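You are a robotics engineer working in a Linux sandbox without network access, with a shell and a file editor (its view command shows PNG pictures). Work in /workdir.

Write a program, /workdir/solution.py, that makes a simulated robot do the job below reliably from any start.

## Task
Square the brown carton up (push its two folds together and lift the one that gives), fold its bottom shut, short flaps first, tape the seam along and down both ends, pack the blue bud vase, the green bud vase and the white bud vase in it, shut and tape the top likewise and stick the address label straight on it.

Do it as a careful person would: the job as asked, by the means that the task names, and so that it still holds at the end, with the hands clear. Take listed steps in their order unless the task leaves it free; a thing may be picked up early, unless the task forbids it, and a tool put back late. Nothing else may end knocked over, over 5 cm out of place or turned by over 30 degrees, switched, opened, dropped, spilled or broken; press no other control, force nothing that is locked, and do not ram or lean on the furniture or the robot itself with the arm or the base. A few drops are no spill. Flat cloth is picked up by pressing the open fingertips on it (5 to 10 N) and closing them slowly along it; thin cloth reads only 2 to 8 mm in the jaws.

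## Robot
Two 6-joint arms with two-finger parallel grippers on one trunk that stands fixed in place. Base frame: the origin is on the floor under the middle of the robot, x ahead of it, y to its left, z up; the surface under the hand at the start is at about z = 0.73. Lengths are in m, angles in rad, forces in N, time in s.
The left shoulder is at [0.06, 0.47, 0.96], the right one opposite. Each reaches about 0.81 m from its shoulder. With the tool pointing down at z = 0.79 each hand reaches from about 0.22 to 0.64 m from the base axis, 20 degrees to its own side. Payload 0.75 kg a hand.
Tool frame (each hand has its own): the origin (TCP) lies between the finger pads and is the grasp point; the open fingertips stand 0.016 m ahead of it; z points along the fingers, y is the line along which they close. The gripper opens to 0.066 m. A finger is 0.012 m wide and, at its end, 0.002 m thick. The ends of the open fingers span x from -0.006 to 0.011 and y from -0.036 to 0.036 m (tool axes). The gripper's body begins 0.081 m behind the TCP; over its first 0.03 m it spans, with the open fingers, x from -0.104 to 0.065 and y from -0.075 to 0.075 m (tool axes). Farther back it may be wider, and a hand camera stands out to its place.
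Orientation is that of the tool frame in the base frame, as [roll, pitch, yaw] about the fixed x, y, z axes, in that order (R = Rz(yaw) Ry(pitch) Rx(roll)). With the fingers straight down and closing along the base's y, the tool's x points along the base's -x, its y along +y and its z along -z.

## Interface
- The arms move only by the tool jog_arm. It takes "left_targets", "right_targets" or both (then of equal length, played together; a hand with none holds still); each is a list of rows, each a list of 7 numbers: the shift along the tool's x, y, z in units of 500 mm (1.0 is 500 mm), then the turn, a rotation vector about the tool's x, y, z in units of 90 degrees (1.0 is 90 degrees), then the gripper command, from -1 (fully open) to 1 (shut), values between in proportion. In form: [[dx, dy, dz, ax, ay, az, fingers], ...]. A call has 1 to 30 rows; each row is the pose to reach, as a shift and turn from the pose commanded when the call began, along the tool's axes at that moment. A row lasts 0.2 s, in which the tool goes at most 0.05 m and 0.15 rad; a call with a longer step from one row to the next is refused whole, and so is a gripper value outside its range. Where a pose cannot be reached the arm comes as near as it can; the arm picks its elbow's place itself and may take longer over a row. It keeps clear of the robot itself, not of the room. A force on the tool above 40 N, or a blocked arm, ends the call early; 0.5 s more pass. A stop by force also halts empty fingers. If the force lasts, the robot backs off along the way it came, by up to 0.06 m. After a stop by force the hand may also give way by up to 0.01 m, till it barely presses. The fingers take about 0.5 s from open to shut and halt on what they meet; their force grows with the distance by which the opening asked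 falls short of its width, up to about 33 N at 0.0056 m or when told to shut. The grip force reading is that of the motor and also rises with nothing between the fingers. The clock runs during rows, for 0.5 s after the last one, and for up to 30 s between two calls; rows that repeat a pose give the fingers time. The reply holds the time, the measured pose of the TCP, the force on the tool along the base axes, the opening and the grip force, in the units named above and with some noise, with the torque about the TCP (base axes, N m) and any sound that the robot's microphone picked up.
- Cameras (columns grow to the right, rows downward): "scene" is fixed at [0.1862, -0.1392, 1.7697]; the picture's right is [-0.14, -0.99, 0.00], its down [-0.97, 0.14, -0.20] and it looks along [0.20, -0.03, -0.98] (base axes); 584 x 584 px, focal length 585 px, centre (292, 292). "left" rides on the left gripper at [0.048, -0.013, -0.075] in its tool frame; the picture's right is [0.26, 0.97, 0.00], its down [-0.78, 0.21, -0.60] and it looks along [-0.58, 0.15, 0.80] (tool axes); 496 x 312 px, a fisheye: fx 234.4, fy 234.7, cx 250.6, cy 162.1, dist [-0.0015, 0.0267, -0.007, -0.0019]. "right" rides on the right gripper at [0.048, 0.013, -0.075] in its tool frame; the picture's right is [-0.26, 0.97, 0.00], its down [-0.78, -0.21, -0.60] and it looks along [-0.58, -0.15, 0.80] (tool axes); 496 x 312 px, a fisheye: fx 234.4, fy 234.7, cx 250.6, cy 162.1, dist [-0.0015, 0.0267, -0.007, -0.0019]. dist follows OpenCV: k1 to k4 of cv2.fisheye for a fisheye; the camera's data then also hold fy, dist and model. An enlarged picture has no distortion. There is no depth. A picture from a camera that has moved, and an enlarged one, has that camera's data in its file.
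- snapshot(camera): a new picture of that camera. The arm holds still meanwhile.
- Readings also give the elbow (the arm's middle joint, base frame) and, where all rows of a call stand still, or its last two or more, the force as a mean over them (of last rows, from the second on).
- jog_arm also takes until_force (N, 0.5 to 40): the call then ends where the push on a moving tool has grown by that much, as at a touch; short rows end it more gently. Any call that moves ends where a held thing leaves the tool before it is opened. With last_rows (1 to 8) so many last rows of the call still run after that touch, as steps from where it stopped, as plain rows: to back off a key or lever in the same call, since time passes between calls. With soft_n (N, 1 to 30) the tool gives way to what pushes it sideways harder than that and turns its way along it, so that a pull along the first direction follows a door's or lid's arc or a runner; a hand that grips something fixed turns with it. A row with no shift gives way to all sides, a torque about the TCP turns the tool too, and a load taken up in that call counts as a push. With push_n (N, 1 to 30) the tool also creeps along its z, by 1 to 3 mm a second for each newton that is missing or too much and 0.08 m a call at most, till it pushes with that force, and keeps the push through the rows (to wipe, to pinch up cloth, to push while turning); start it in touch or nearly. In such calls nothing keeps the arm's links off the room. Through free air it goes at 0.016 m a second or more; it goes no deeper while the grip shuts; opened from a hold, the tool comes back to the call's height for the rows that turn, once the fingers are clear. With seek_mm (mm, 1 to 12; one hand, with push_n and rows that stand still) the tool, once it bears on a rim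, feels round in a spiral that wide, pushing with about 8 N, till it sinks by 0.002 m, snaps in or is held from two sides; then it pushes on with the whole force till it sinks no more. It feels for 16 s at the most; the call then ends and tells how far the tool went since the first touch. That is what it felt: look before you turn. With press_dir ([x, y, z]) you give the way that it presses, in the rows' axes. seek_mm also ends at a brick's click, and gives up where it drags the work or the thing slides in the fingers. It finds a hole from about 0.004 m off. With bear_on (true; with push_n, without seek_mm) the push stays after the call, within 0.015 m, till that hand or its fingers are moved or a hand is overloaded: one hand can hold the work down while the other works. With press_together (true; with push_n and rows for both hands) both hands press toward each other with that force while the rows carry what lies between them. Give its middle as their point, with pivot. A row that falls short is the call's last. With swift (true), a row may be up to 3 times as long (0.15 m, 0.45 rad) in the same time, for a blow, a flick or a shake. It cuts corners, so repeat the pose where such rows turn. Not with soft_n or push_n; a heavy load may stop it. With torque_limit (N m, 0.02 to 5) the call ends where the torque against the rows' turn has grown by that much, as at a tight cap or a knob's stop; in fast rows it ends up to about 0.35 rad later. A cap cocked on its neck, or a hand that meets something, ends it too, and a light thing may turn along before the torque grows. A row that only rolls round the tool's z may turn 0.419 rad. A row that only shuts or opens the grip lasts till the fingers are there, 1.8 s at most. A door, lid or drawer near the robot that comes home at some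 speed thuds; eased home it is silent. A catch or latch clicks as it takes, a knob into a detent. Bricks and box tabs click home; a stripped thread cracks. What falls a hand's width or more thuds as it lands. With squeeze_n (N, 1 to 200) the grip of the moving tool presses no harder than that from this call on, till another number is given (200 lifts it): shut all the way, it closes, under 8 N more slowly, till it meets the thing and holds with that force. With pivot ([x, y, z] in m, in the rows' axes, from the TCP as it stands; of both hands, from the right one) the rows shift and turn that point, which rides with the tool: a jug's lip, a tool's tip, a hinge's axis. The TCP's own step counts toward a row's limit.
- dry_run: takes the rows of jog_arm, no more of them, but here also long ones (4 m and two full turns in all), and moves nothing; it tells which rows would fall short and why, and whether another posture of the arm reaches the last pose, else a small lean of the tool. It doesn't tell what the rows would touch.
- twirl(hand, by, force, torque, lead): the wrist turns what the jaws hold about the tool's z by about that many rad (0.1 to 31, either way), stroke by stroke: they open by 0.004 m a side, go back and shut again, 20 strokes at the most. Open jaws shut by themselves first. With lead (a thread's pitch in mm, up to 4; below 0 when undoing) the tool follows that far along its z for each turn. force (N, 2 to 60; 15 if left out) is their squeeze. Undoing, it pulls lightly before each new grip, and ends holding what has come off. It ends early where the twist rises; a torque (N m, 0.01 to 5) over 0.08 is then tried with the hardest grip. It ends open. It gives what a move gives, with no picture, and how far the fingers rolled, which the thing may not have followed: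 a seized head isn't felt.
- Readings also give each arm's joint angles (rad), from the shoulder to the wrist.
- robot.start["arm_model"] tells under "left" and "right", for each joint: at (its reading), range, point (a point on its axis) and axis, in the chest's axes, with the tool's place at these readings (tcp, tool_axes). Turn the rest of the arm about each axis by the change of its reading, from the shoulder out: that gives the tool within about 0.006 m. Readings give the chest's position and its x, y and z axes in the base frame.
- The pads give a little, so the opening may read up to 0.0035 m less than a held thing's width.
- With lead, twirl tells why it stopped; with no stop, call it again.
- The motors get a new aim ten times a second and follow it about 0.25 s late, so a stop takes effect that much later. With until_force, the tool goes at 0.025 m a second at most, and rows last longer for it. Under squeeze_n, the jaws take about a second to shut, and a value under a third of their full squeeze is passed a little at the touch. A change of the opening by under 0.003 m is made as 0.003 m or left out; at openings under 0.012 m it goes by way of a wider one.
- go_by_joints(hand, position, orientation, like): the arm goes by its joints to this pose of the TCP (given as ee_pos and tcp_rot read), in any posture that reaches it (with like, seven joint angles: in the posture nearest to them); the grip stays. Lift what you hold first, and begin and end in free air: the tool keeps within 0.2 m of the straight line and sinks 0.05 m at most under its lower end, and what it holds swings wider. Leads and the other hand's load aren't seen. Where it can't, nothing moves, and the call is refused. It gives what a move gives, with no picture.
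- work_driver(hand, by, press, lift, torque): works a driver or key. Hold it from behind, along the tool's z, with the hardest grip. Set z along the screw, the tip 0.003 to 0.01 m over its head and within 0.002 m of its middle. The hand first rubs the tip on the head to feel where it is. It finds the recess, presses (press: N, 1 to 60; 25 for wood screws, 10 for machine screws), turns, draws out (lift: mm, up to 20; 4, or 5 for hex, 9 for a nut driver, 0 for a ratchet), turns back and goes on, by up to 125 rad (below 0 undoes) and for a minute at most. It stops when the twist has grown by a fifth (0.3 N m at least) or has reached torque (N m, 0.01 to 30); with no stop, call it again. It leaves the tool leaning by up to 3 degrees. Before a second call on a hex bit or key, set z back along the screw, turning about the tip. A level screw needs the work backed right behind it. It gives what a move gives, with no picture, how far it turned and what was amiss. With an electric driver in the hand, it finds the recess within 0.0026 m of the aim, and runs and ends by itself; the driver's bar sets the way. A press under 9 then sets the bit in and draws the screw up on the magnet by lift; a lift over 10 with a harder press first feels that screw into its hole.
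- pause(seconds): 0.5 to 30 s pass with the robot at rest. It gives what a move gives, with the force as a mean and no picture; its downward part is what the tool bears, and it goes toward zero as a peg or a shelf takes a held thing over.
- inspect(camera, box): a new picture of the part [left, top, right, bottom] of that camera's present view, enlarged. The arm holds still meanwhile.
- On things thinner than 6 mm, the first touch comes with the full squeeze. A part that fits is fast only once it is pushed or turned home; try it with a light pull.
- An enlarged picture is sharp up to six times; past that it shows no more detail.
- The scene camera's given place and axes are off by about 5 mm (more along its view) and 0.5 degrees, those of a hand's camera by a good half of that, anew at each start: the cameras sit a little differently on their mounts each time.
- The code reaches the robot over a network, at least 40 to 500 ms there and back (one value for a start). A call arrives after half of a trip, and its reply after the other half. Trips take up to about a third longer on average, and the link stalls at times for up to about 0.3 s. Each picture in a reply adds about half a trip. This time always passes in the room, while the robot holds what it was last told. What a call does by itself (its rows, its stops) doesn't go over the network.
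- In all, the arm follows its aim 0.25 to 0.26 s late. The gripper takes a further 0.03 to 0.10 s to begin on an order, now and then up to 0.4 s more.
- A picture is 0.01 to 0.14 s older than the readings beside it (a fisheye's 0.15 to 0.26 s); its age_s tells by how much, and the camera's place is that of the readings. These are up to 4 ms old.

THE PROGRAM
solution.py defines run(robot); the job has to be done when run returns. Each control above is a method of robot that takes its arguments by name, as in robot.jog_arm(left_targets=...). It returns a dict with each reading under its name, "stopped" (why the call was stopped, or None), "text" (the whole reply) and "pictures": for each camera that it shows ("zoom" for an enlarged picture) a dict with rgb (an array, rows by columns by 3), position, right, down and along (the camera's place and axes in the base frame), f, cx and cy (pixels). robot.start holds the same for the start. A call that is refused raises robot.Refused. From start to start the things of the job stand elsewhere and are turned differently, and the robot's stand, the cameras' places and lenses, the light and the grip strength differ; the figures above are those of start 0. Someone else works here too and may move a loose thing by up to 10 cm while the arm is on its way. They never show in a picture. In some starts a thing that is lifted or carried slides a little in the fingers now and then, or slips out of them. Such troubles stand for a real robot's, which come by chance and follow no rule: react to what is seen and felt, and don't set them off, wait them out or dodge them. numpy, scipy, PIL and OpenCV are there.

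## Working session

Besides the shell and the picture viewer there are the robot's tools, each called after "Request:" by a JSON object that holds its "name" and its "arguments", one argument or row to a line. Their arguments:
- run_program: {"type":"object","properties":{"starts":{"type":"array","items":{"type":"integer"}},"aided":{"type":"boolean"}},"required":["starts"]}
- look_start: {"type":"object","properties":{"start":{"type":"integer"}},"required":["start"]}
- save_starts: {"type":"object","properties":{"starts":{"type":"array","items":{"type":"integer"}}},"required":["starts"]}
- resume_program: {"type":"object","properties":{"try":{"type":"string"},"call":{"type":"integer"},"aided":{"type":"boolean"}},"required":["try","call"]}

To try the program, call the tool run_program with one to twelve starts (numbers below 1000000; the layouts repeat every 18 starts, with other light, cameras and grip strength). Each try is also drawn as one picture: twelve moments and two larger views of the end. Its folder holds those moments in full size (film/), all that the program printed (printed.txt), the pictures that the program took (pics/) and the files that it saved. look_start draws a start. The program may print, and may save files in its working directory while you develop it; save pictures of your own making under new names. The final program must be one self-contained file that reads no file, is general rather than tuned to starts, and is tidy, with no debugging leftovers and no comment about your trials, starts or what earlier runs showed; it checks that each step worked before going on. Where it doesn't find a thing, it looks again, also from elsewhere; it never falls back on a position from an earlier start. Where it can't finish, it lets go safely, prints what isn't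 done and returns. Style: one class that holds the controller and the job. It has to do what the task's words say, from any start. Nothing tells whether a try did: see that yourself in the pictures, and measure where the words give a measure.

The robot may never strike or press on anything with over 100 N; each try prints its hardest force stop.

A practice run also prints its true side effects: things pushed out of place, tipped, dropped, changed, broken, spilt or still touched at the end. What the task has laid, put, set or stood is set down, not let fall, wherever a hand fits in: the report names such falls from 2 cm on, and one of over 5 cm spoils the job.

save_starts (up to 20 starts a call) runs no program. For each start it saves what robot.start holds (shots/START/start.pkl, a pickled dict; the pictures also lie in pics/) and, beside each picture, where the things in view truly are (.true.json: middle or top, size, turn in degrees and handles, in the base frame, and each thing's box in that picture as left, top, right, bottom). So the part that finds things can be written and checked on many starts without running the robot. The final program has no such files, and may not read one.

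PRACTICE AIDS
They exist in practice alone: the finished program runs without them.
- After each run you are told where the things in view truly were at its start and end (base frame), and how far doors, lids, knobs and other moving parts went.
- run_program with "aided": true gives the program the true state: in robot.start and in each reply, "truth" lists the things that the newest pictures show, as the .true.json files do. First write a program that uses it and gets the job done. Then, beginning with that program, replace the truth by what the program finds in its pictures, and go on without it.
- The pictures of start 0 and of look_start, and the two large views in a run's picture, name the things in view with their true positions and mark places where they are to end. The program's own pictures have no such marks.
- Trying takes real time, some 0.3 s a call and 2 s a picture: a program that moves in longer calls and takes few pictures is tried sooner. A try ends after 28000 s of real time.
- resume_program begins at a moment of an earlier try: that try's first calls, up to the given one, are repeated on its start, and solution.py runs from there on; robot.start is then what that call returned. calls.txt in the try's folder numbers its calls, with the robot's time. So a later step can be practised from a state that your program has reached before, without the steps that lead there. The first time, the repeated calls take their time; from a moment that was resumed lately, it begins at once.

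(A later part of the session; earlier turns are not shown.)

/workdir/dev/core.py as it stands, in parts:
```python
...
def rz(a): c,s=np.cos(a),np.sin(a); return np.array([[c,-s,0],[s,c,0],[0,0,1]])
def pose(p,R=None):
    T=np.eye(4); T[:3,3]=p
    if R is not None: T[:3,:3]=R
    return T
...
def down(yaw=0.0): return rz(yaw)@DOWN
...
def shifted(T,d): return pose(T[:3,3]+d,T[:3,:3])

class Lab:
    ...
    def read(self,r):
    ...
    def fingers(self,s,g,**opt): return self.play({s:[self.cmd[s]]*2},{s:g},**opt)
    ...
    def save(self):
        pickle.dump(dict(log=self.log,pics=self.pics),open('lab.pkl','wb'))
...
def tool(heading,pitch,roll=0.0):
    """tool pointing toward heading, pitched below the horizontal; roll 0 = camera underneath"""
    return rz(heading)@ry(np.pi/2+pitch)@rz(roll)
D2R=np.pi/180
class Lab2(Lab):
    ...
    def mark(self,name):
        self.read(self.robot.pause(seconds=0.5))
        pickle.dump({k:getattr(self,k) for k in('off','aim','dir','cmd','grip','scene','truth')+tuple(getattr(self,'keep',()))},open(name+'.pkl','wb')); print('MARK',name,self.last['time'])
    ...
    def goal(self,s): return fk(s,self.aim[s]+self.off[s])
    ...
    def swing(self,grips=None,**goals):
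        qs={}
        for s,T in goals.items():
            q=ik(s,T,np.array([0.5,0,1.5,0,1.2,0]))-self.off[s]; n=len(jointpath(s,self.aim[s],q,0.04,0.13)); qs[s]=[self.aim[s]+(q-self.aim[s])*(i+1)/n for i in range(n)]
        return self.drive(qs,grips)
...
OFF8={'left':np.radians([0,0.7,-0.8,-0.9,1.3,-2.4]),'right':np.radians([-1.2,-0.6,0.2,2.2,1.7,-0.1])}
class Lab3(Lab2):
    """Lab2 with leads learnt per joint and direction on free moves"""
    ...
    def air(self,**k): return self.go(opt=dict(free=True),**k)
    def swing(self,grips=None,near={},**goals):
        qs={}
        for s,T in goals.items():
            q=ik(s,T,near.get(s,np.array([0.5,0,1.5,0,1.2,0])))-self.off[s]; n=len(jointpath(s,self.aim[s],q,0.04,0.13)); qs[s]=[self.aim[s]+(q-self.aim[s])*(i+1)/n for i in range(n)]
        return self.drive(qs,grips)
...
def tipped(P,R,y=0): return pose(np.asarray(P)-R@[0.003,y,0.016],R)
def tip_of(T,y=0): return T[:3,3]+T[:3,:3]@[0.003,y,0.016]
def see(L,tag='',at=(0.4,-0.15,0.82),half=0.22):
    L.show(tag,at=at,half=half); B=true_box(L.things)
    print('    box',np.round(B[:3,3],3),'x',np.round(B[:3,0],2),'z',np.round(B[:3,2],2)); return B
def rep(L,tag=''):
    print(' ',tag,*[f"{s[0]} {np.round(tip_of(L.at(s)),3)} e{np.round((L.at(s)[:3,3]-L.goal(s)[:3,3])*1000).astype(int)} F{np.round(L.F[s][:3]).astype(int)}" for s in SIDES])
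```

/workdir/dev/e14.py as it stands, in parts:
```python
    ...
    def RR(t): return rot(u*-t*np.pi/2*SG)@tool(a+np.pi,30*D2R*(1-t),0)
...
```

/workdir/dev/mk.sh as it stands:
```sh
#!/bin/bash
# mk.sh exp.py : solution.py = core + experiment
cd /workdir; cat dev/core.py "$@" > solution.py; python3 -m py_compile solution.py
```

View /workdir/start0/pics/000_scene.png

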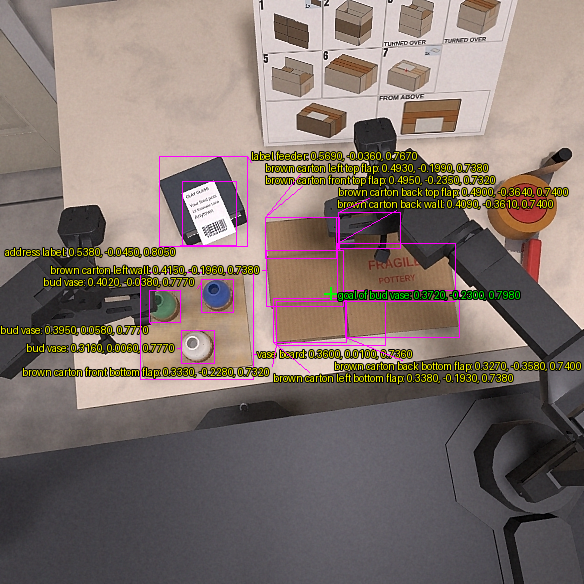

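```bash
cd /workdir; python3 dev/lay.py; cat runs/025_start8/printed.txt | tail -30 | cut -c1-420
```

```text
0 carton [0.414, -0.231] -92.0 A dist to Lsh 0.699 nearest vase to A 0.094 3 ['address label', 'label feeder', 'vase board', 'vases']
1 carton [np.float64(0.467), np.float64(-0.209)] -123 A dist to Lsh 0.753 nearest vase to A 0.274 3 ['address label', 'label feeder', 'vase board', 'vases']
2 carton [0.481, -0.206] -89.0 A dist to Lsh 0.712 nearest vase to A 0.141 3 ['address label', 'label feeder', 'vase board', 'vases']
3 carton [np.float64(0.487), np.float64(-0.258)] -109 A dist to Lsh 0.783 nearest vase to A 0.162 3 ['address label', 'red tape gun', 'vase board', 'vases']
4 carton [0.471, -0.28] -113.0 A dist to Lsh 0.797 nearest vase to A 0.157 3 ['address label', 'label feeder', 'vase board', 'vases']
5 carton [0.393, -0.125] -96.0 A dist to Lsh 0.603 nearest vase to A 0.160 3 ['address label', 'label feeder', 'vase board', 'vases']
6 carton [np.float64(0.494), np.float64(-0.195)] -99 A dist to Lsh 0.723 nearest vase to A 0.198 3 ['address label', 'label feeder', 'red tape gun', 'vase board', 'vases']
7 carton [np.float64(0.394), np.float64(-0.246)] -107 A dist to Lsh 0.719 nearest vase to A 0.140 3 ['address label', 'leaflet', 'red tape gun', 'vase board', 'vases']
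8 carton [0.401, -0.127] -82.0 A dist to Lsh 0.596 nearest vase to A 0.158 3 ['address label', 'label feeder', 'vase board', 'vases']
9 carton [0.46, -0.075] -104.0 A dist to Lsh 0.617 nearest vase to A 0.173 3 ['address label', 'label feeder', 'vase board', 'vases']
10 carton [0.365, -0.179] -77.0 A dist to Lsh 0.620 nearest vase to A 0.194 3 ['address label', 'label feeder', 'vase board', 'vases']
11 carton [0.388, -0.334] -63.0 A dist to Lsh 0.769 nearest vase to A 0.258 3 ['address label', 'label feeder', 'vase board', 'vases']
12 carton [0.361, -0.284] -46.0 A dist to Lsh 0.720 nearest vase to A 0.207 3 ['address label', 'label feeder', 'vase board', 'vases']
13 carton [0.443, -0.182] -98.0 A dist to Lsh 0.681 nearest vase to A 0.150 3 ['address label', 'label feeder', 'vase board', 'vases']
14 carton [np.float64(0.482), np.float64(-0.207)] -85 A dist to Lsh 0.710 nearest vase to A 0.153 3 ['address label', 'label feeder', 'vase board', 'vases']
15 carton [0.435, -0.218] -91.0 A dist to Lsh 0.698 nearest vase to A 0.193 3 ['address label', 'label feeder', 'vase board', 'vases']
16 carton [0.457, -0.114] -125.0 A dist to Lsh 0.677 nearest vase to A 0.196 3 ['address label', 'label feeder', 'vase board', 'vases']
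17 carton [np.float64(0.48), np.float64(-0.243)] -77 A dist to Lsh 0.733 nearest vase to A 0.255 3 ['address label', 'label feeder', 'vase board', 'vases']
[28.3] : brown carton [0.406, -0.121, 0.732] yaw -81.0 tilt 0; bbf=0 btf=0 bw=45 fbf=0.1 ftf=0.1 lw=135 rbf=-0 rtf=-0 rw=135
[46.2] : brown carton [0.403, -0.122, 0.732] yaw -82.0 tilt 0; bbf=0 btf=0 bw=89.3 lbf=-0 ltf=-0 lw=90.7 rbf=0 rtf=0 rw=90.7
MARK square 47.4
[49.9] : brown carton [0.403, -0.122, 0.732] yaw -82.0 tilt 0; bbf=0 btf=0 bw=89.3 fbf=0.1 lbf=-0 ltf=-0 lw=90.7 red tape gun [0.424, -0.506, 0.759] yaw 9.0 tilt 0;
{'name': 'brown carton', 'centre': [0.403, -0.122, 0.732], 'size': [0.2, 0.096, 0.004], 'yaw': -82.0, 'tilt': 0, 'foot_top_z': [0.73, 0.733]}
{'name': 'bud vase', 'centre': [0.348, 0.215, 0.777], 'size': [0.053, 0.053, 0.07], 'yaw': 75.0, 'tilt': 0, 'foot_top_z': [0.742, 0.812]}
{'name': 'brown carton inside', 'top': [0.362, -0.128, 0.798], 'size': [0.188, 0.118], 'yaw': -82.0}
{'name': 'bud vase', 'centre': [0.331, 0.12, 0.777], 'size': [0.053, 0.053, 0.07], 'yaw': 75.0, 'tilt': 0, 'foot_top_z': [0.742, 0.812]}
{'name': 'bud vase', 'centre': [0.42, 0.15, 0.777], 'size': [0.053, 0.053, 0.07], 'yaw': 75.0, 'tilt': 0, 'foot_top_z': [0.742, 0.812]}
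{'name': 'address label', 'centre': [0.538, 0.106, 0.805], 'size': [0.06, 0.102, 0.0], 'yaw': -89.0, 'tilt': 0, 'foot_top_z': [0.804, 0.806]}
{'name': 'vase board', 'centre': [0.377, 0.157, 0.736], 'size': [0.19, 0.17, 0.012], 'yaw': -105.0, 'tilt': 0, 'foot_top_z': [0.73, 0.742]}
{'name': 'brown carton left wall', 'centre': [0.389, -0.02, 0.799], 'moves': 'turns', 'axis': [-0.99, -0.14, 0.0], 'pivot': [0.389, -0.021, 0.864], 'now': 90.7, 'shut_open': [90.0, 0.0]}
{'name': 'brown carton left bottom flap', 'centre': [0.312, -0.032, 0.799], 'handles': [[0.288, -0.035, 0.819]], 'moves': 'turns', 'axis': [0.0, 0.01, 1.0], 'pivot': [0.345, -0.027, 0.799], 'now': -0.0, 'shut_open': [90.0, 0.0]}
{'name': 'brown carton left top flap', 'centre': [0.465, -0.009, 0.799], 'handles': [[0.49, -0.006, 0.799]], 'moves': 'turns', 'axis': [0.0, -0.01, -1.0], 'pivot': [0.433, -0.014, 0.799], 'now': -0.0, 'shut_open': [90.0, 0.0]}
{'name': 'label feeder', 'centre': [0.57, 0.106, 0.767], 'size': [0.12, 0.118, 0.075], 'yaw': -89.0, 'tilt': 0, 'foot_top_z': [0.73, 0.805]}
{'name': 'brown carton back wall', 'centre': [0.403, -0.12, 0.865], 'moves': 'turns', 'axis': [-0.99, -0.14, 0.0], 'pivot': [0.418, -0.219, 0.863], 'now': 89.3, 'shut_open': [90.0, 0.0]}
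{'name': 'red tape gun', 'centre': [0.424, -0.506, 0.759], 'size': [0.307, 0.125, 0.058], 'yaw': 9.0, 'tilt': 0, 'foot_top_z': [0.73, 0.788], 'handles': [[0.335, -0.538, 0.759]]}
{'name': 'brown carton back bottom flap', 'centre': [0.323, -0.132, 0.865], 'handles': [[0.303, -0.168, 0.865]], 'moves': 'turns', 'axis': [0.14, -0.99, 0.0], 'pivot': [0.356, -0.127, 0.865], 'now': 0.0, 'shut_open': [90.0, 0.0]}
{'name': 'brown carton back top flap', 'centre': [0.484, -0.109, 0.865], 'handles': [[0.508, -0.105, 0.865]], 'moves': 'turns', 'axis': [-0.14, 0.99, 0.0], 'pivot': [0.451, -0.114, 0.865], 'now': 0.0, 'shut_open': [90.0, 0.0]}
{'name': 'brown carton front bottom flap', 'centre': [0.323, -0.134, 0.732], 'handles': [[0.294, -0.105, 0.732]], 'moves': 'turns', 'axis': [-0.14, 0.99, 0.0], 'pivot': [0.356, -0.129, 0.732], 'now': 0.1, 'shut_open': [90.0, 0.0]}
```

View /workdir/view/a.png

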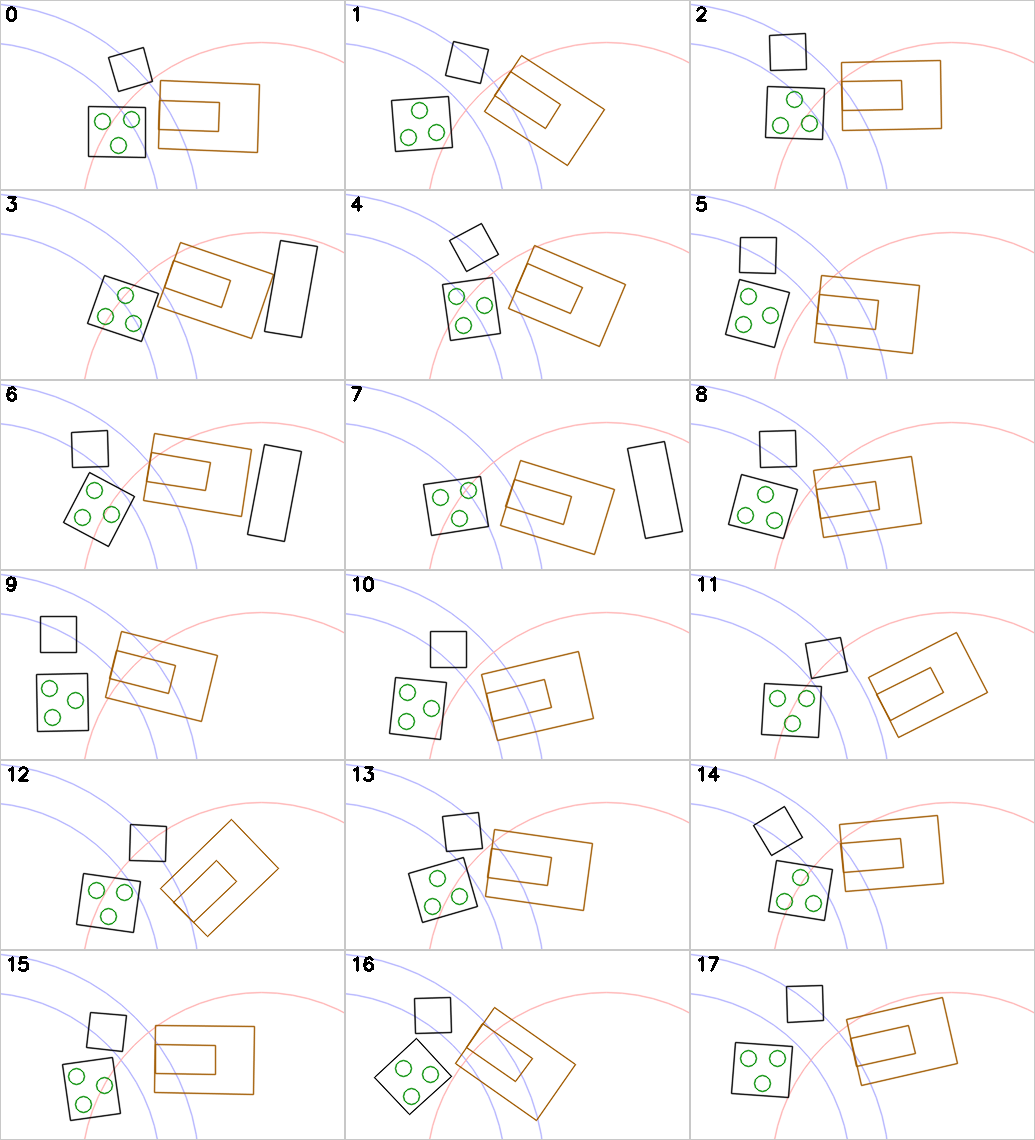

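```bash
cd /workdir
cat >> dev/core.py <<'E'
Z=np.array([0,0,1.0])
def flaps(L):
    return {''.join(w[0] for w in t['name'].split()[2:]):t['now'] for t in L.things if 'now' in t}
E
cat > dev/e15.py <<'E'
def run(robot):
    L=Lab3(robot,OFF8,'/workdir/runs/025_start8/square.pkl')
    try: go(L)
    finally: L.save()
def go(L):
    B=see(L); H=np.array([0,-0.06675,-0.048])
    def grip(Hw,head,pitch,d=0.022):
        R=tool(head,pitch*D2R,np.pi/2); return pose(Hw-R[:,2]*(d+0.016),R)
    H0=B[:3,3]+B[:3,:3]@H; h0=np.arctan2(B[1,2],B[0,2]); ax=rz(h0)[:,0]
    L.go(right=shifted(L.goal('right'),Z*0.05))
    L.swing(right=grip(H0-ax*0.05+Z*0.08,h0,40),grips=dict(right=-1),near=dict(right=np.array([1,-0.5,2.2,0,1,0]))); rep(L,'above')
    L.air(right=grip(H0-ax*0.05-Z*0.008,h0,40)); rep(L,'behind')
    L.go(right=[grip(H0-Z*0.008,h0,40),grip(H0,h0,40)],step=0.012); rep(L,'in'); see(L)
    L.fingers('right',1); print(L.open); see(L)
    C=np.array([0.40,-0.20,0]); h1=60*D2R; H1=C+rz(h1)[:,0]*0.06675+Z*(0.73+0.1615)
    top=lambda P: np.r_[P[:2],0.73+0.235]
    L.go(right=grip(top(H0),h0,70),step=0.015); rep(L,'lifted'); see(L)
    L.go(right=grip(top(H1),h1,90),step=0.015); rep(L,'90'); see(L)
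    L.go(right=grip(top(H1),h1,115),step=0.015); rep(L,'115'); see(L)
    L.go(right=[grip(H1+Z*0.03,h1,115),grip(H1,h1,95)],step=0.012); rep(L,'down'); see(L)
    L.fingers('right',0); see(L)
    L.go(right=grip(H1+Z*0.09,h1,95)); see(L)
    L.mark('stood')
E
bash dev/mk.sh dev/e15.py
```

```text
(no output)
```

Request:
{"name": "resume_program", "arguments": {
  "try": "025_start8",
  "call": 23,
  "aided": true
}}

```text
start 8: the program crashed; ended at 62 s after 9 calls; force stops 0; side effects: parcel back bottom is still touched; picture: runs/027_start8/film.png
truly, at the start (base frame, m): brown carton middle [0.401, -0.127, 0.732], turned -82.0 degrees; bud vase middle [0.348, 0.215, 0.777], turned 75.0 degrees; brown carton inside top [0.359, -0.133, 0.798], turned -82.0 degrees; bud vase middle [0.331, 0.12, 0.777], turned 75.0 degrees; bud vase middle [0.42, 0.15, 0.777], turned 75.0 degrees; address label middle [0.538, 0.106, 0.805], turned -89.0 degrees; brown carton left wall middle [0.396, -0.092, 0.738], turned to 2.0 degrees (shut 90.0, open 0.0); brown carton front bottom flap middle [0.321, -0.138, 0.732], turned to 0.0 degrees (shut 90.0, open 0.0); brown carton left bottom flap middle [0.319, -0.103, 0.738], turned to 0.0 degrees (shut 90.0, open 0.0); brown carton back wall middle [0.42, -0.255, 0.74], turned to 178.0 degrees (shut 90.0, open 0.0); brown carton back bottom flap middle [0.339, -0.267, 0.74], turned to 0.0 degrees (shut 90.0, open 0.0); brown carton left top flap middle [0.473, -0.081, 0.738], turned to 0.0 degrees (shut 90.0, open 0.0); brown carton front top flap middle [0.482, -0.115, 0.732], turned to 0.0 degrees (shut 90.0, open 0.0); vase board middle [0.377, 0.157, 0.736], turned -105.0 degrees; brown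 carton back top flap middle [0.5, -0.244, 0.74], turned to 0.0 degrees (shut 90.0, open 0.0); label feeder middle [0.57, 0.106, 0.767], turned -89.0 degrees
truly, at the end (base frame, m): brown carton middle [0.415, -0.119, 0.734], turned -82.0 degrees; bud vase middle [0.348, 0.215, 0.777], turned 75.0 degrees; brown carton inside top [0.377, -0.125, 0.803], turned -82.0 degrees; bud vase middle [0.331, 0.12, 0.777], turned 75.0 degrees; bud vase middle [0.42, 0.15, 0.777], turned 75.0 degrees; address label middle [0.538, 0.106, 0.805], turned -89.0 degrees; brown carton back bottom flap middle [0.346, -0.129, 0.888], turned to -29.9 degrees (shut 90.0, open 0.0); brown carton back wall middle [0.422, -0.118, 0.868], turned to 89.7 degrees (shut 90.0, open 0.0); brown carton left bottom flap middle [0.327, -0.029, 0.805], turned to -0.0 degrees (shut 90.0, open 0.0); brown carton right bottom flap middle [0.357, -0.231, 0.805], turned to 0.0 degrees (shut 90.0, open 0.0); vase board middle [0.377, 0.157, 0.736], turned -105.0 degrees; brown carton front bottom flap middle [0.335, -0.131, 0.738], turned to 0.0 degrees (shut 90.0, open 0.0); brown carton left wall middle [0.404, -0.018, 0.801], turned to 90.3 degrees (shut 90.0, open 0.0); brown carton right wall middle [0.433, -0.219, 0.801], turned to 90.3 degrees (shut 90.0, open 0.0); brown carton back top flap middle [0.502, -0.106, 0.864], turned to 0.0 degrees (shut 90.0, open 0.0); brown carton left top flap middle [0.48, -0.007, 0.797], turned to -0.0 degrees (shut 90.0, open 0.0)
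truly, parts that move: brown carton left wall turns from 90 (shut) to 0 (open) degrees: 2 at the start, 2 to 90.7 on the way, 90.3 at the end; brown carton front bottom flap turns from 90 (shut) to 0 (open) degrees: 0 at the start, 0 to 0.1 on the way, 0 at the end; brown carton left bottom flap turns from 90 (shut) to 0 (open) degrees: 0 at the start, 0 to 0 on the way, -0 at the end; brown carton back wall turns from 90 (shut) to 0 (open) degrees: 178 at the start, 89.3 to 178 on the way, 89.7 at the end; brown carton back bottom flap turns from 90 (shut) to 0 (open) degrees: 0 at the start, -29.9 to 0 on the way, -29.9 at the end; brown carton left top flap turns from 90 (shut) to 0 (open) degrees: 0 at the start, 0 to 0 on the way, -0 at the end; brown carton front top flap turns from 90 (shut) to 0 (open) degrees: 0 at the start, 0 to 0.1 on the way, 0.1 at the end; brown carton back top flap turns from 90 (shut) to 0 (open) degrees: 0 at the start, 0 to 0 on the way, 0 at the end
[47.4] : brown carton [0.403, -0.122, 0.732] yaw -82.0 tilt 0; bbf=0 btf=0 bw=89.3 ftf=0.1 lbf=-0 ltf=-0 lw=90.7 rbf=0 rtf=0 rw=90.7
    box [ 0.403 -0.121  0.799] x [ 0.14 -0.99  0.  ] z [ 0.99  0.14 -0.  ]
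  above l [0.364 0.122 0.875] e[-1  2  5] F[ 3 -2 -3] r [ 0.291 -0.134  0.964] e[1 0 4] F[ 3 14 -2]
  behind l [0.364 0.122 0.875] e[-1  2  5] F[ 2 -2 -2] r [ 0.289 -0.131  0.873] e[0 3 1] F[0 3 6]
  in l [0.364 0.122 0.875] e[-1  2  5] F[ 2 -2 -3] r [ 0.338 -0.127  0.881] e[0 0 1] F[ 0 -2 -9]
[60.6] : brown carton [0.406, -0.122, 0.735] yaw -82.0 tilt 2; bbf=-0.2 btf=0 bw=89.7 fbf=0.1 lbf=-0 ltf=-0 lw=90.3 rbf=0 rtf=0 rw=90.3
    box [ 0.408 -0.121  0.802] x [ 0.15 -0.99  0.  ] z [ 0.99  0.15 -0.03]
{'left': 0.0, 'right': 0.0032}
[62.1] : brown carton [0.415, -0.119, 0.734] yaw -82.0 tilt 3; bbf=-29.9 btf=0 bw=89.7 fbf=0 lbf=-0 ltf=-0 lw=90.3 rbf=0 rtf=0 rw=90.3
    box [ 0.418 -0.118  0.801] x [ 0.15 -0.99  0.  ] z [ 0.99  0.15 -0.05]
Traceback (most recent call last):
  File "solution.py", line 286, in run
    try: go(L)
         ~~^^^
  File "solution.py", line 300, in go
    L.go(right=grip(top(H0),h0,70),step=0.015); rep(L,'lifted'); see(L)
    ~~~~^^^^^^^^^^^^^^^^^^^^^^^^^^^^^^^^^^^^^^
  File "solution.py", line 208, in go
    qs[s]=self.joints(s,p)
          ~~~~~~~~~~~^^^^^
  File "solution.py", line 181, in joints
    if n is None or (n-self.off[s]<QMIN).any() or (n-self.off[s]>QMAX).any(): raise RuntimeError(f'{s} cannot reach {T[:3,3]} {n}')
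                                                                              ^^^^^^^^^^^^^^^^^^^^^^^^^^^^^^^^^^^^^^^^^^^^^^^^^^^^^
RuntimeError: right cannot reach [ 0.3331 -0.1309  0.9315] [ 1.1358  0.142   1.9968 -0.8362  0.7851 -3.1726]
```

```bash
cd /workdir; sed -i 's/R=tool(head,pitch\*D2R,np.pi\/2)/R=tool(head,pitch*D2R,-np.pi\/2)/; s/h0,40)/h0,30)/g' dev/e15.py; bash dev/mk.sh dev/e15.py
```

```text
(no output)
```

Request:
{"name": "resume_program", "arguments": {
  "try": "025_start8",
  "call": 23,
  "aided": true
}}

```text
start 8: the program crashed; ended at 62 s after 12 calls; force stops 0; side effects: parcel back bottom is still touched; picture: runs/028_start8/film.png
truly, at the start (base frame, m): brown carton middle [0.401, -0.127, 0.732], turned -82.0 degrees; bud vase middle [0.348, 0.215, 0.777], turned 75.0 degrees; brown carton inside top [0.359, -0.133, 0.798], turned -82.0 degrees; bud vase middle [0.331, 0.12, 0.777], turned 75.0 degrees; bud vase middle [0.42, 0.15, 0.777], turned 75.0 degrees; address label middle [0.538, 0.106, 0.805], turned -89.0 degrees; brown carton left wall middle [0.396, -0.092, 0.738], turned to 2.0 degrees (shut 90.0, open 0.0); brown carton front bottom flap middle [0.321, -0.138, 0.732], turned to 0.0 degrees (shut 90.0, open 0.0); brown carton left bottom flap middle [0.319, -0.103, 0.738], turned to 0.0 degrees (shut 90.0, open 0.0); brown carton back wall middle [0.42, -0.255, 0.74], turned to 178.0 degrees (shut 90.0, open 0.0); brown carton back bottom flap middle [0.339, -0.267, 0.74], turned to 0.0 degrees (shut 90.0, open 0.0); brown carton left top flap middle [0.473, -0.081, 0.738], turned to 0.0 degrees (shut 90.0, open 0.0); brown carton front top flap middle [0.482, -0.115, 0.732],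 turned to 0.0 degrees (shut 90.0, open 0.0); vase board middle [0.377, 0.157, 0.736], turned -105.0 degrees; brown carton back top flap middle [0.5, -0.244, 0.74], turned to 0.0 degrees (shut 90.0, open 0.0); label feeder middle [0.57, 0.106, 0.767], turned -89.0 degrees
truly, at the end (base frame, m): brown carton middle [0.372, -0.251, 0.889], turned -30.0 degrees; bud vase middle [0.348, 0.215, 0.777], turned 75.0 degrees; brown carton inside top [0.402, -0.198, 0.94], turned -30.0 degrees; bud vase middle [0.331, 0.12, 0.777], turned 75.0 degrees; bud vase middle [0.42, 0.15, 0.777], turned 75.0 degrees; address label middle [0.538, 0.106, 0.805], turned -89.0 degrees; brown carton back bottom flap middle [0.438, -0.143, 0.987], turned to -7.4 degrees (shut 90.0, open 0.0); brown carton back wall middle [0.441, -0.137, 0.906], turned to 92.0 degrees (shut 90.0, open 0.0); brown carton right bottom flap middle [0.49, -0.253, 0.975], turned to 0.0 degrees (shut 90.0, open 0.0); brown carton left bottom flap middle [0.313, -0.152, 0.974], turned to -0.0 degrees (shut 90.0, open 0.0); brown carton front bottom flap middle [0.366, -0.259, 0.97], turned to 0.1 degrees (shut 90.0, open 0.0); brown carton right wall middle [0.495, -0.244, 0.898], turned to 88.0 degrees (shut 90.0, open 0.0); vase board middle [0.377, 0.157, 0.736], turned -105.0 degrees; brown carton left wall middle [0.318, -0.144, 0.898], turned to 88.0 degrees (shut 90.0, open 0.0); brown carton back top flap middle [0.446, -0.129, 0.826], turned to 0.0 degrees (shut 90.0, open 0.0); brown carton right top flap middle [0.5, -0.236, 0.821], turned to 0.0 degrees (shut 90.0, open 0.0)
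truly, parts that move: brown carton left wall turns from 90 (shut) to 0 (open) degrees: 2 at the start, 2 to 90.7 on the way, 88 at the end; brown carton front bottom flap turns from 90 (shut) to 0 (open) degrees: 0 at the start, 0 to 0.1 on the way, 0.1 at the end; brown carton left bottom flap turns from 90 (shut) to 0 (open) degrees: 0 at the start, 0 to 0 on the way, -0 at the end; brown carton back wall turns from 90 (shut) to 0 (open) degrees: 178 at the start, 89.3 to 178 on the way, 92 at the end; brown carton back bottom flap turns from 90 (shut) to 0 (open) degrees: 0 at the start, -21.3 to 0 on the way, -7.4 at the end; brown carton left top flap turns from 90 (shut) to 0 (open) degrees: 0 at the start, 0 to 0 on the way, -0 at the end; brown carton front top flap turns from 90 (shut) to 0 (open) degrees: 0 at the start, 0 to 0.1 on the way, 0.1 at the end; brown carton back top flap turns from 90 (shut) to 0 (open) degrees: 0 at the start, 0 to 0 on the way, 0 at the end
: brown carton [0.403, -0.122, 0.732] yaw -82.0 tilt 0; bbf=0 btf=0 bw=89.3 ftf=0.1 lbf=-0 ltf=-0 lw=90.7 rbf=0 rtf=0 rw=90.7
    box [ 0.403 -0.121  0.799] x [ 0.14 -0.99  0.  ] z [ 0.99  0.14 -0.  ]
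  above l [0.363 0.122 0.874] e[-1  2  4] F[ 4 -2 -2] r [ 0.29  -0.141  0.96 ] e[ 2 -1  4] F[ 2 14 -5]
  behind l [0.364 0.122 0.875] e[-1  2  5] F[ 3 -3 -2] r [ 0.288 -0.14   0.87 ] e[0 1 1] F[0 4 5]
  in l [0.364 0.122 0.875] e[-1  2  5] F[ 3 -2 -3] r [ 0.336 -0.131  0.877] e[-1  2  1] F[-2 -2 -8]
[55.6] : brown carton [0.403, -0.122, 0.732] yaw -82.0 tilt 0; bbf=0 btf=0 bw=89.3 fbf=0.1 lbf=-0 ltf=-0 lw=90.7 rbf=0 rtf=0 rw=90.7
    box [ 0.403 -0.121  0.799] x [ 0.14 -0.99  0.  ] z [ 0.99  0.14 -0.  ]
{'left': 0.0, 'right': 0.0032}
[57.1] : brown carton [0.408, -0.12, 0.734] yaw -82.0 tilt 3; bbf=-21.3 btf=0 bw=89.5 fbf=0.1 lbf=-0 ltf=-0 lw=90.5 rbf=0 rtf=0 rw=90.5
    box [ 0.411 -0.119  0.801] x [ 0.14 -0.99  0.  ] z [ 0.99  0.14 -0.05]
  lifted l [0.364 0.122 0.875] e[-1  2  5] F[ 3 -2 -2] r [ 0.349 -0.133  0.984] e[ 0 -2 -2] F[ -8 -12  -6]
[59.5] : brown carton [0.265, -0.142, 0.851] yaw -82.0 tilt 63; bbf=-7.1 btf=0 bw=92 fbf=0.1 lbf=-0 ltf=-0 lw=88 rbf=0 rw=88
    box [ 0.324 -0.136  0.881] x [ 0.13 -0.99  0.01] z [ 0.45  0.05 -0.89]
  90 l [0.364 0.122 0.876] e[-1  1  6] F[ 3 -1 -2] r [ 0.435 -0.144  0.986] e[-1 -1 -1] F[-15 -14  -7]
[62.0] : brown carton [0.372, -0.251, 0.889] yaw -30.0 tilt 83; bbf=-7.4 btf=0 bw=92 fbf=0.1 lbf=-0 lw=88 rbf=0 rtf=0 rw=88
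    box [ 0.407 -0.194  0.898] x [ 0.86 -0.5   0.01] z [ 0.07  0.11 -0.99]
Traceback (most recent call last):
  File "solution.py", line 286, in run
    try: go(L)
         ~~^^^
  File "solution.py", line 302, in go
    L.go(right=grip(top(H1),h1,115),step=0.015); rep(L,'115'); see(L)
    ~~~~^^^^^^^^^^^^^^^^^^^^^^^^^^^^^^^^^^^^^^^
  File "solution.py", line 208, in go
    qs[s]=self.joints(s,p)
          ~~~~~~~~~~~^^^^^
  File "solution.py", line 181, in joints
    if n is None or (n-self.off[s]<QMIN).any() or (n-self.off[s]>QMAX).any(): raise RuntimeError(f'{s} cannot reach {T[:3,3]} {n}')
                                                                              ^^^^^^^^^^^^^^^^^^^^^^^^^^^^^^^^^^^^^^^^^^^^^^^^^^^^^
RuntimeError: right cannot reach [ 0.4394 -0.1318  1.0003] None
```

```bash
cd /workdir
cat >> dev/core.py <<'E'
HINGE={'left':(np.array([-1.0,0,0]),0.10175,0.0445),'right':(np.array([1.0,0,0]),0.10175,0.0445),'front':(np.array([0,1.0,0]),0.06675,0.048),'back':(np.array([0,-1.0,0]),0.06675,0.048)}
def on_flap(B,wall,ang,rho,along=0.0,out=0.00175):
    """point on the outer face of the upper flap of that wall"""
    n,d,h=HINGE[wall]; n=B[:3,:3]@n; up=B[:3,2]*np.sign(B[2,2]); a=ang*D2R
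    return B[:3,3]+n*d+up*h+(up*np.cos(a)-n*np.sin(a))*rho+(n*np.cos(a)+up*np.sin(a))*out+np.cross(up,n)*along
E
python3 - <<'E'
s=open('/workdir/dev/e15.py').read()
i=s.index("    L.go(right=grip(top(H0)")
s=s[:i].replace('; see(L)','')+'''    L.go(right=[grip(top(H0),h0,70),grip(top(H1),h1,97),grip(H1,h1,95)],step=0.02); rep(L,'down'); see(L)
    L.fingers('right',0)
    L.go(right=grip(H1+Z*0.09,h1,85)); B=see(L)
    L.mark('stood')
    RL=tool(-48*D2R,52*D2R,0); RR=tool(135*D2R,55*D2R,0)
    l=lambda a,o=0.003: tipped(on_flap(B,'left',a,0.045,out=o),RL); r=lambda a,o=0.003: tipped(on_flap(B,'right',a,0.045,out=o),RR)
    L.swing(left=shifted(l(0,0.04),Z*0.06),right=shifted(r(0,0.04),Z*0.08),grips=dict(left=1,right=1))
    L.air(left=l(0,0.02),right=r(0,0.02)); rep(L,'ready')
    a0=0
    for hold,top in((1,100),(10,100),(20,100),(1,120),(10,120)):
        A=np.linspace(a0,top,10); L.go(left=[l(a) for a in A],right=[r(a) for a in A],step=0.012); rep(L,'in'); see(L)
        L.read(L.robot.pause(seconds=hold)); a0=30
        A=np.linspace(top,a0,8); L.go(left=[l(a) for a in A],right=[r(a) for a in A],step=0.012); see(L,str((hold,top)))
    L.go(left=shifted(l(0,0.04),Z*0.06),right=shifted(r(0,0.04),Z*0.08)); L.read(L.robot.pause(seconds=10)); see(L)
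    L.mark('short')
'''
open('/workdir/dev/e15.py','w').write(s)
E
bash dev/mk.sh dev/e15.py
```

```text
(no output)
```

Request:
{"name": "resume_program", "arguments": {
  "try": "025_start8",
  "call": 23,
  "aided": true
}}

```text
start 8: the program crashed; ended at 66 s after 12 calls; force stops 0; side effects: none; picture: runs/029_start8/film.png
truly, at the start (base frame, m): brown carton middle [0.401, -0.127, 0.732], turned -82.0 degrees; bud vase middle [0.348, 0.215, 0.777], turned 75.0 degrees; brown carton inside top [0.359, -0.133, 0.798], turned -82.0 degrees; bud vase middle [0.331, 0.12, 0.777], turned 75.0 degrees; bud vase middle [0.42, 0.15, 0.777], turned 75.0 degrees; address label middle [0.538, 0.106, 0.805], turned -89.0 degrees; brown carton left wall middle [0.396, -0.092, 0.738], turned to 2.0 degrees (shut 90.0, open 0.0); brown carton front bottom flap middle [0.321, -0.138, 0.732], turned to 0.0 degrees (shut 90.0, open 0.0); brown carton left bottom flap middle [0.319, -0.103, 0.738], turned to 0.0 degrees (shut 90.0, open 0.0); brown carton back wall middle [0.42, -0.255, 0.74], turned to 178.0 degrees (shut 90.0, open 0.0); brown carton back bottom flap middle [0.339, -0.267, 0.74], turned to 0.0 degrees (shut 90.0, open 0.0); brown carton left top flap middle [0.473, -0.081, 0.738], turned to 0.0 degrees (shut 90.0, open 0.0); brown carton front top flap middle [0.482, -0.115, 0.732], turned to 0.0 degrees (shut 90.0, open 0.0); vase board middle [0.377, 0.157, 0.736], turned -105.0 degrees; brown carton back top flap middle [0.5, -0.244, 0.74], turned to 0.0 degrees (shut 90.0, open 0.0); label feeder middle [0.57, 0.106, 0.767], turned -89.0 degrees
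truly, at the end (base frame, m): brown carton middle [0.37, -0.257, 0.844], turned -30.0 degrees; bud vase middle [0.348, 0.215, 0.777], turned 75.0 degrees; brown carton inside top [0.404, -0.199, 0.886], turned -30.0 degrees; bud vase middle [0.331, 0.12, 0.777], turned 75.0 degrees; bud vase middle [0.42, 0.15, 0.777], turned 75.0 degrees; address label middle [0.538, 0.106, 0.805], turned -89.0 degrees; brown carton back bottom flap middle [0.443, -0.141, 0.925], turned to -4.7 degrees (shut 90.0, open 0.0); brown carton left bottom flap middle [0.318, -0.15, 0.921], turned to -0.0 degrees (shut 90.0, open 0.0); brown carton right bottom flap middle [0.495, -0.251, 0.921], turned to 0.0 degrees (shut 90.0, open 0.0); vase board middle [0.377, 0.157, 0.736], turned -105.0 degrees; brown carton front bottom flap middle [0.37, -0.257, 0.925], turned to 0.1 degrees (shut 90.0, open 0.0); brown carton back wall middle [0.442, -0.144, 0.844], turned to 92.7 degrees (shut 90.0, open 0.0); brown carton left wall middle [0.318, -0.15, 0.844], turned to 87.3 degrees (shut 90.0, open 0.0); brown carton right wall middle [0.495, -0.251, 0.844], turned to 87.3 degrees (shut 90.0, open 0.0); label feeder middle [0.57, 0.106, 0.767], turned -89.0 degrees; brown carton back top flap middle [0.442, -0.144, 0.763], turned to 0.0 degrees (shut 90.0, open 0.0)
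truly, parts that move: brown carton left wall turns from 90 (shut) to 0 (open) degrees: 2 at the start, 2 to 90.7 on the way, 87.3 at the end; brown carton front bottom flap turns from 90 (shut) to 0 (open) degrees: 0 at the start, 0 to 0.1 on the way, 0.1 at the end; brown carton left bottom flap turns from 90 (shut) to 0 (open) degrees: 0 at the start, 0 to 0 on the way, -0 at the end; brown carton back wall turns from 90 (shut) to 0 (open) degrees: 178 at the start, 89.3 to 178 on the way, 92.7 at the end; brown carton back bottom flap turns from 90 (shut) to 0 (open) degrees: 0 at the start, -21.3 to 0 on the way, -4.7 at the end; brown carton left top flap turns from 90 (shut) to 0 (open) degrees: 0 at the start, 0 to 0 on the way, -0 at the end; brown carton front top flap turns from 90 (shut) to 0 (open) degrees: 0 at the start, 0 to 0.1 on the way, 0.1 at the end; brown carton back top flap turns from 90 (shut) to 0 (open) degrees: 0 at the start, 0 to 0 on the way, 0 at the end
[47.4] : brown carton [0.403, -0.122, 0.732] yaw -82.0 tilt 0; bbf=0 btf=0 bw=89.3 ftf=0.1 lbf=-0 ltf=-0 lw=90.7 rbf=0 rtf=0 rw=90.7
    box [ 0.403 -0.121  0.799] x [ 0.14 -0.99  0.  ] z [ 0.99  0.14 -0.  ]
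  above l [0.363 0.122 0.874] e[-1  2  4] F[ 4 -2 -2] r [ 0.29  -0.141  0.96 ] e[ 2 -1  4] F[ 2 14 -5]
  behind l [0.364 0.122 0.875] e[-1  2  5] F[ 3 -3 -2] r [ 0.288 -0.14   0.87 ] e[0 1 1] F[0 4 5]
  in l [0.364 0.122 0.875] e[-1  2  5] F[ 3 -2 -3] r [ 0.336 -0.131  0.877] e[-1  2  1] F[-2 -2 -8]
{'left': 0.0, 'right': 0.0032}
  down l [0.364 0.122 0.876] e[-1  1  6] F[ 3 -2 -2] r [ 0.441 -0.143  0.924] e[ 4 -1 11] F[17 14  9]
[61.8] : brown carton [0.37, -0.257, 0.844] yaw -30.0 tilt 90; bbf=-4.6 btf=0 bw=92.7 fbf=0.1 lbf=-0 lw=87.3 rbf=0 rtf=0 rw=87.3
    box [ 0.407 -0.2    0.844] x [ 0.86 -0.51  0.  ] z [ 0.  0. -1.]
[64.5] : brown carton [0.37, -0.257, 0.844] yaw -30.0 tilt 90; bbf=-4.7 btf=0 bw=92.7 fbf=0.1 lbf=-0 lw=87.3 rbf=0 rw=87.3
    box [ 0.406 -0.201  0.844] x [ 0.86 -0.51  0.  ] z [ 0. -0. -1.]
MARK stood 65.7
Traceback (most recent call last):
  File "solution.py", line 291, in run
    try: go(L)
         ~~^^^
  File "solution.py", line 311, in go
    L.swing(left=shifted(l(0,0.04),Z*0.06),right=shifted(r(0,0.04),Z*0.08),grips=dict(left=1,right=1))
    ~~~~~~~^^^^^^^^^^^^^^^^^^^^^^^^^^^^^^^^^^^^^^^^^^^^^^^^^^^^^^^^^^^^^^^^^^^^^^^^^^^^^^^^^^^^^^^^^^^
  File "solution.py", line 257, in swing
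    q=ik(s,T,near.get(s,np.array([0.5,0,1.5,0,1.2,0])))-self.off[s]; n=len(jointpath(s,self.aim[s],q,0.04,0.13)); qs[s]=[self.aim[s]+(q-self.aim[s])*(i+1)/n for i in range(n)]
      ~~~~~~~~~~~~~~~~~~~~~~~~~~~~~~~~~~~~~~~~~~~~~~~~~^~~~~~~~~~~~
TypeError: unsupported operand type(s) for -: 'NoneType' and 'float'
```

```bash
cd /workdir; tail -2 runs/029_start8/calls.txt | cut -c1-150; python3 - <<'E'
s=open('/workdir/dev/e15.py').read()
i=s.index("    RL=tool(-48")
s='''def run(robot):
    L=Lab3(robot,OFF8,'/workdir/runs/029_start8/stood.pkl')
    try: go(L)
    finally: L.save()
def go(L):
    B=see(L)
'''+s[i:].replace("tool(135*D2R,55*D2R,0)","tool(115*D2R,62*D2R,0)").replace("shifted(r(0,0.04),Z*0.08)","shifted(r(0,0.025),Z*0.05)")
open('/workdir/dev/e16.py','w').write(s)
E
bash dev/mk.sh dev/e16.py
```

```text
34 64.5 s inspect
35 65.7 s pause
```

Request:
{"name": "resume_program", "arguments": {
  "try": "029_start8",
  "call": 35,
  "aided": true
}}

```text
start 8: the program ran to its end; ended at 153 s after 32 calls; force stops 0; side effects: none; picture: runs/030_start8/film.png
truly, at the start (base frame, m): brown carton middle [0.401, -0.127, 0.732], turned -82.0 degrees; bud vase middle [0.348, 0.215, 0.777], turned 75.0 degrees; brown carton inside top [0.359, -0.133, 0.798], turned -82.0 degrees; bud vase middle [0.331, 0.12, 0.777], turned 75.0 degrees; bud vase middle [0.42, 0.15, 0.777], turned 75.0 degrees; address label middle [0.538, 0.106, 0.805], turned -89.0 degrees; brown carton left wall middle [0.396, -0.092, 0.738], turned to 2.0 degrees (shut 90.0, open 0.0); brown carton front bottom flap middle [0.321, -0.138, 0.732], turned to 0.0 degrees (shut 90.0, open 0.0); brown carton left bottom flap middle [0.319, -0.103, 0.738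], turned to 0.0 degrees (shut 90.0, open 0.0); brown carton back wall middle [0.42, -0.255, 0.74], turned to 178.0 degrees (shut 90.0, open 0.0); brown carton back bottom flap middle [0.339, -0.267, 0.74], turned to 0.0 degrees (shut 90.0, open 0.0); brown carton left top flap middle [0.473, -0.081, 0.738], turned to 0.0 degrees (shut 90.0, open 0.0); brown carton front top flap middle [0.482, -0.115, 0.732], turned to 0.0 degrees (shut 90.0, open 0.0); vase board middle [0.377, 0.157, 0.736], turned -105.0 degrees; brown carton back top flap middle [0.5, -0.244, 0.74], turned to 0.0 degrees (shut 90.0, open 0.0); label feeder middle [0.57, 0.106, 0.767], turned -89.0 degrees
truly, at the end (base frame, m): brown carton middle [0.369, -0.258, 0.844], turned -31.0 degrees; bud vase middle [0.348, 0.215, 0.777], turned 75.0 degrees; brown carton inside top [0.403, -0.201, 0.886], turned -31.0 degrees; bud vase middle [0.331, 0.12, 0.777], turned 75.0 degrees; bud vase middle [0.42, 0.15, 0.777], turned 75.0 degrees; address label middle [0.538, 0.106, 0.805], turned -89.0 degrees; brown carton right bottom flap middle [0.468, -0.239, 0.905], turned to 59.9 degrees (shut 90.0, open 0.0); brown carton left bottom flap middle [0.343, -0.166, 0.904], turned to 61.5 degrees (shut 90.0, open 0.0); brown carton right wall middle [0.493, -0.255, 0.844], turned to 87.7 degrees (shut 90.0, open 0.0); brown carton back bottom flap middle [0.444, -0.144, 0.925], turned to -4.8 degrees (shut 90.0, open 0.0); brown carton front bottom flap middle [0.369, -0.258, 0.925], turned to 0.9 degrees (shut 90.0, open 0.0); brown carton left wall middle [0.318, -0.15, 0.844], turned to 87.7 degrees (shut 90.0, open 0.0); brown carton back wall middle [0.442, -0.147, 0.844], turned to 92.3 degrees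 (shut 90.0, open 0.0); brown carton right top flap middle [0.492, -0.255, 0.767], turned to -0.0 degrees (shut 90.0, open 0.0); brown carton left top flap middle [0.318, -0.15, 0.767], turned to -0.0 degrees (shut 90.0, open 0.0); brown carton back top flap middle [0.442, -0.147, 0.763], turned to 0.6 degrees (shut 90.0, open 0.0)
truly, parts that move: brown carton left wall turns from 90 (shut) to 0 (open) degrees: 2 at the start, 2 to 90.7 on the way, 87.7 at the end; brown carton front bottom flap turns from 90 (shut) to 0 (open) degrees: 0 at the start, 0 to 0.9 on the way, 0.9 at the end; brown carton left bottom flap turns from 90 (shut) to 0 (open) degrees: 0 at the start, 0 to 105.1 on the way, 61.5 at the end; brown carton back wall turns from 90 (shut) to 0 (open) degrees: 178 at the start, 89.3 to 178 on the way, 92.3 at the end; brown carton back bottom flap turns from 90 (shut) to 0 (open) degrees: 0 at the start, -21.3 to 0 on the way, -4.8 at the end; brown carton left top flap turns from 90 (shut) to 0 (open) degrees: 0 at the start, 0 to 0 on the way, -0 at the end; brown carton front top flap turns from 90 (shut) to 0 (open) degrees: 0 at the start, 0 to 0 on the way, 0 at the end; brown carton back top flap turns from 90 (shut) to 0 (open) degrees: 0 at the start, 0 to 2.7 on the way, 0.6 at the end
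8 btf=1.7 bw=92.2 fbf=0.1 lbf=44.7 ltf=-0 lw=87.8 rbf=51.3 rtf=0 rw=87.8
    box [ 0.407 -0.201  0.844] x [ 0.86 -0.51  0.  ] z [ 0. -0. -1.]
  in l [ 0.361 -0.172  0.893] e[3 0 9] F[ 1 -2  7] r [ 0.458 -0.229  0.891] e[3 1 7] F[ 3 -1  9]
[79.4] : brown carton [0.371, -0.258, 0.844] yaw -30.0 tilt 90; bbf=-4.8 btf=1.6 bw=92.7 fbf=0.1 lbf=89.1 ltf=-0 lw=87.3 rbf=98.8 rtf=0 rw=87.3
    box [ 0.408 -0.201  0.844] x [ 0.86 -0.51  0.  ] z [ 0. -0. -1.]
[92.3] (10, 100): brown carton [0.371, -0.258, 0.844] yaw -30.0 tilt 90; bbf=-4.8 btf=1.3 bw=92.9 fbf=0.1 lbf=54.6 ltf=-0 lw=87.1 rbf=59.8 rtf=0 rw=87.1
    box [ 0.407 -0.202  0.844] x [ 0.86 -0.52  0.  ] z [ 0. -0. -1.]
  in l [ 0.359 -0.171  0.892] e[1 0 8] F[ 3 -7  8] r [ 0.458 -0.229  0.889] e[3 1 6] F[3 0 9]
[95.1] : brown carton [0.37, -0.258, 0.844] yaw -30.0 tilt 90; bbf=-4.8 btf=1.1 bw=93 fbf=0.1 lbf=89.4 ltf=-0 lw=87 rbf=100 rtf=0 rw=87
    box [ 0.407 -0.202  0.844] x [ 0.86 -0.52  0.  ] z [ 0. -0. -1.]
[118.0] (20, 100): brown carton [0.37, -0.258, 0.844] yaw -30.0 tilt 90; bbf=-4.8 btf=0.5 bw=93 fbf=0.2 lbf=56.7 ltf=-0 lw=87 rbf=59.9 rtf=-0 rw=87
    box [ 0.407 -0.202  0.844] x [ 0.86 -0.52  0.  ] z [ 0. -0. -1.]
  in l [ 0.358 -0.17   0.881] e[ 4 -1 13] F[ 12 -28   2] r [ 0.461 -0.227  0.889] e[ 2  5 20] F[-9 -2 22]
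[120.7] : brown carton [0.371, -0.256, 0.844] yaw -30.0 tilt 90; bbf=-4.8 btf=2.5 bw=93 fbf=0.3 lbf=105 ltf=-0 lw=87 rbf=100 rtf=-0 rw=87
    box [ 0.408 -0.2    0.844] x [ 0.86 -0.52  0.  ] z [ 0. -0. -1.]
[124.8] (1, 120): brown carton [0.369, -0.258, 0.844] yaw -31.0 tilt 90; bbf=-4.8 btf=0.6 bw=92.5 fbf=0.6 lbf=60.3 ltf=-0 lw=87.5 rbf=59.9 rtf=-0 rw=87.5
    box [ 0.406 -0.202  0.844] x [ 0.85 -0.52  0.  ] z [ 0. -0. -1.]
  in l [ 0.356 -0.169  0.882] e[ 2  1 14] F[ 11 -28   2] r [ 0.462 -0.227  0.889] e[ 2  5 21] F[-9 -2 21]
[127.5] : brown carton [0.37, -0.257, 0.844] yaw -31.0 tilt 90; bbf=-4.8 btf=2.3 bw=92.9 fbf=0.6 lbf=104 ltf=-0 lw=87.1 rbf=100 rtf=-0 rw=87.1
    box [ 0.407 -0.201  0.844] x [ 0.85 -0.52  0.  ] z [ 0. -0. -1.]
[140.3] (10, 120): brown carton [0.369, -0.258, 0.844] yaw -31.0 tilt 90; bbf=-4.8 btf=0.6 bw=92.3 fbf=0.9 lbf=61.5 ltf=-0 lw=87.7 rbf=59.9 rtf=-0 rw=87.7
    box [ 0.405 -0.203  0.844] x [ 0.85 -0.52  0.  ] z [ 0. -0. -1.]
[152.2] : brown carton [0.369, -0.258, 0.844] yaw -31.0 tilt 90; bbf=-4.8 btf=0.6 bw=92.3 fbf=0.9 lbf=61.5 ltf=-0 lw=87.7 rbf=59.9 rtf=-0 rw=87.7
    box [ 0.405 -0.203  0.844] x [ 0.85 -0.52  0.  ] z [ 0. -0. -1.]
MARK short 153.4
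```

```bash
cd /workdir; tail -1 runs/030_start8/calls.txt | cut -c1-150
cat > dev/e17.py <<'E'
def run(robot):
    L=Lab3(robot,OFF8,'/workdir/runs/030_start8/short.pkl')
    try: go(L)
    finally: L.save()
def go(L):
    B=see(L)
    RL=tool(-60*D2R,42*D2R,0); RR=tool(60*D2R,60*D2R,0)
    yl=0.033*np.sign(RL[:,1]@-B[:3,1])
    l=lambda a,o=0.003: tipped(on_flap(B,'back',a,0.04,along=0.02,out=o),RL,yl); r=lambda a,o=0.003: tipped(on_flap(B,'front',a,0.045,along=0.04,out=o),RR)
    print(tip_of(l(0),yl),tip_of(l(0),-yl),tip_of(r(0)))
    L.go(left=shifted(L.goal('left'),Z*0.02),right=shifted(L.goal('right'),Z*0.02))
    L.swing(left=shifted(l(0,0.02),Z*0.06),right=shifted(r(0,0.03),Z*0.08),grips=dict(left=-1,right=1))
    L.air(left=l(0,0.02),right=r(0,0.02)); rep(L,'ready')
    a0=0
    for top in(30,60,92,100):
        A=np.linspace(a0,top,6); a0=top; L.go(left=[l(a) for a in A],right=[r(a) for a in A],step=0.012); rep(L,'in'); see(L)
    L.read(L.robot.pause(seconds=10))
    L.go(right=shifted(r(100),[-0.02,-0.06,0.08])); see(L)
    L.mark('long')
E
bash dev/mk.sh dev/e17.py
```

```text
67 153.4 s pause
```

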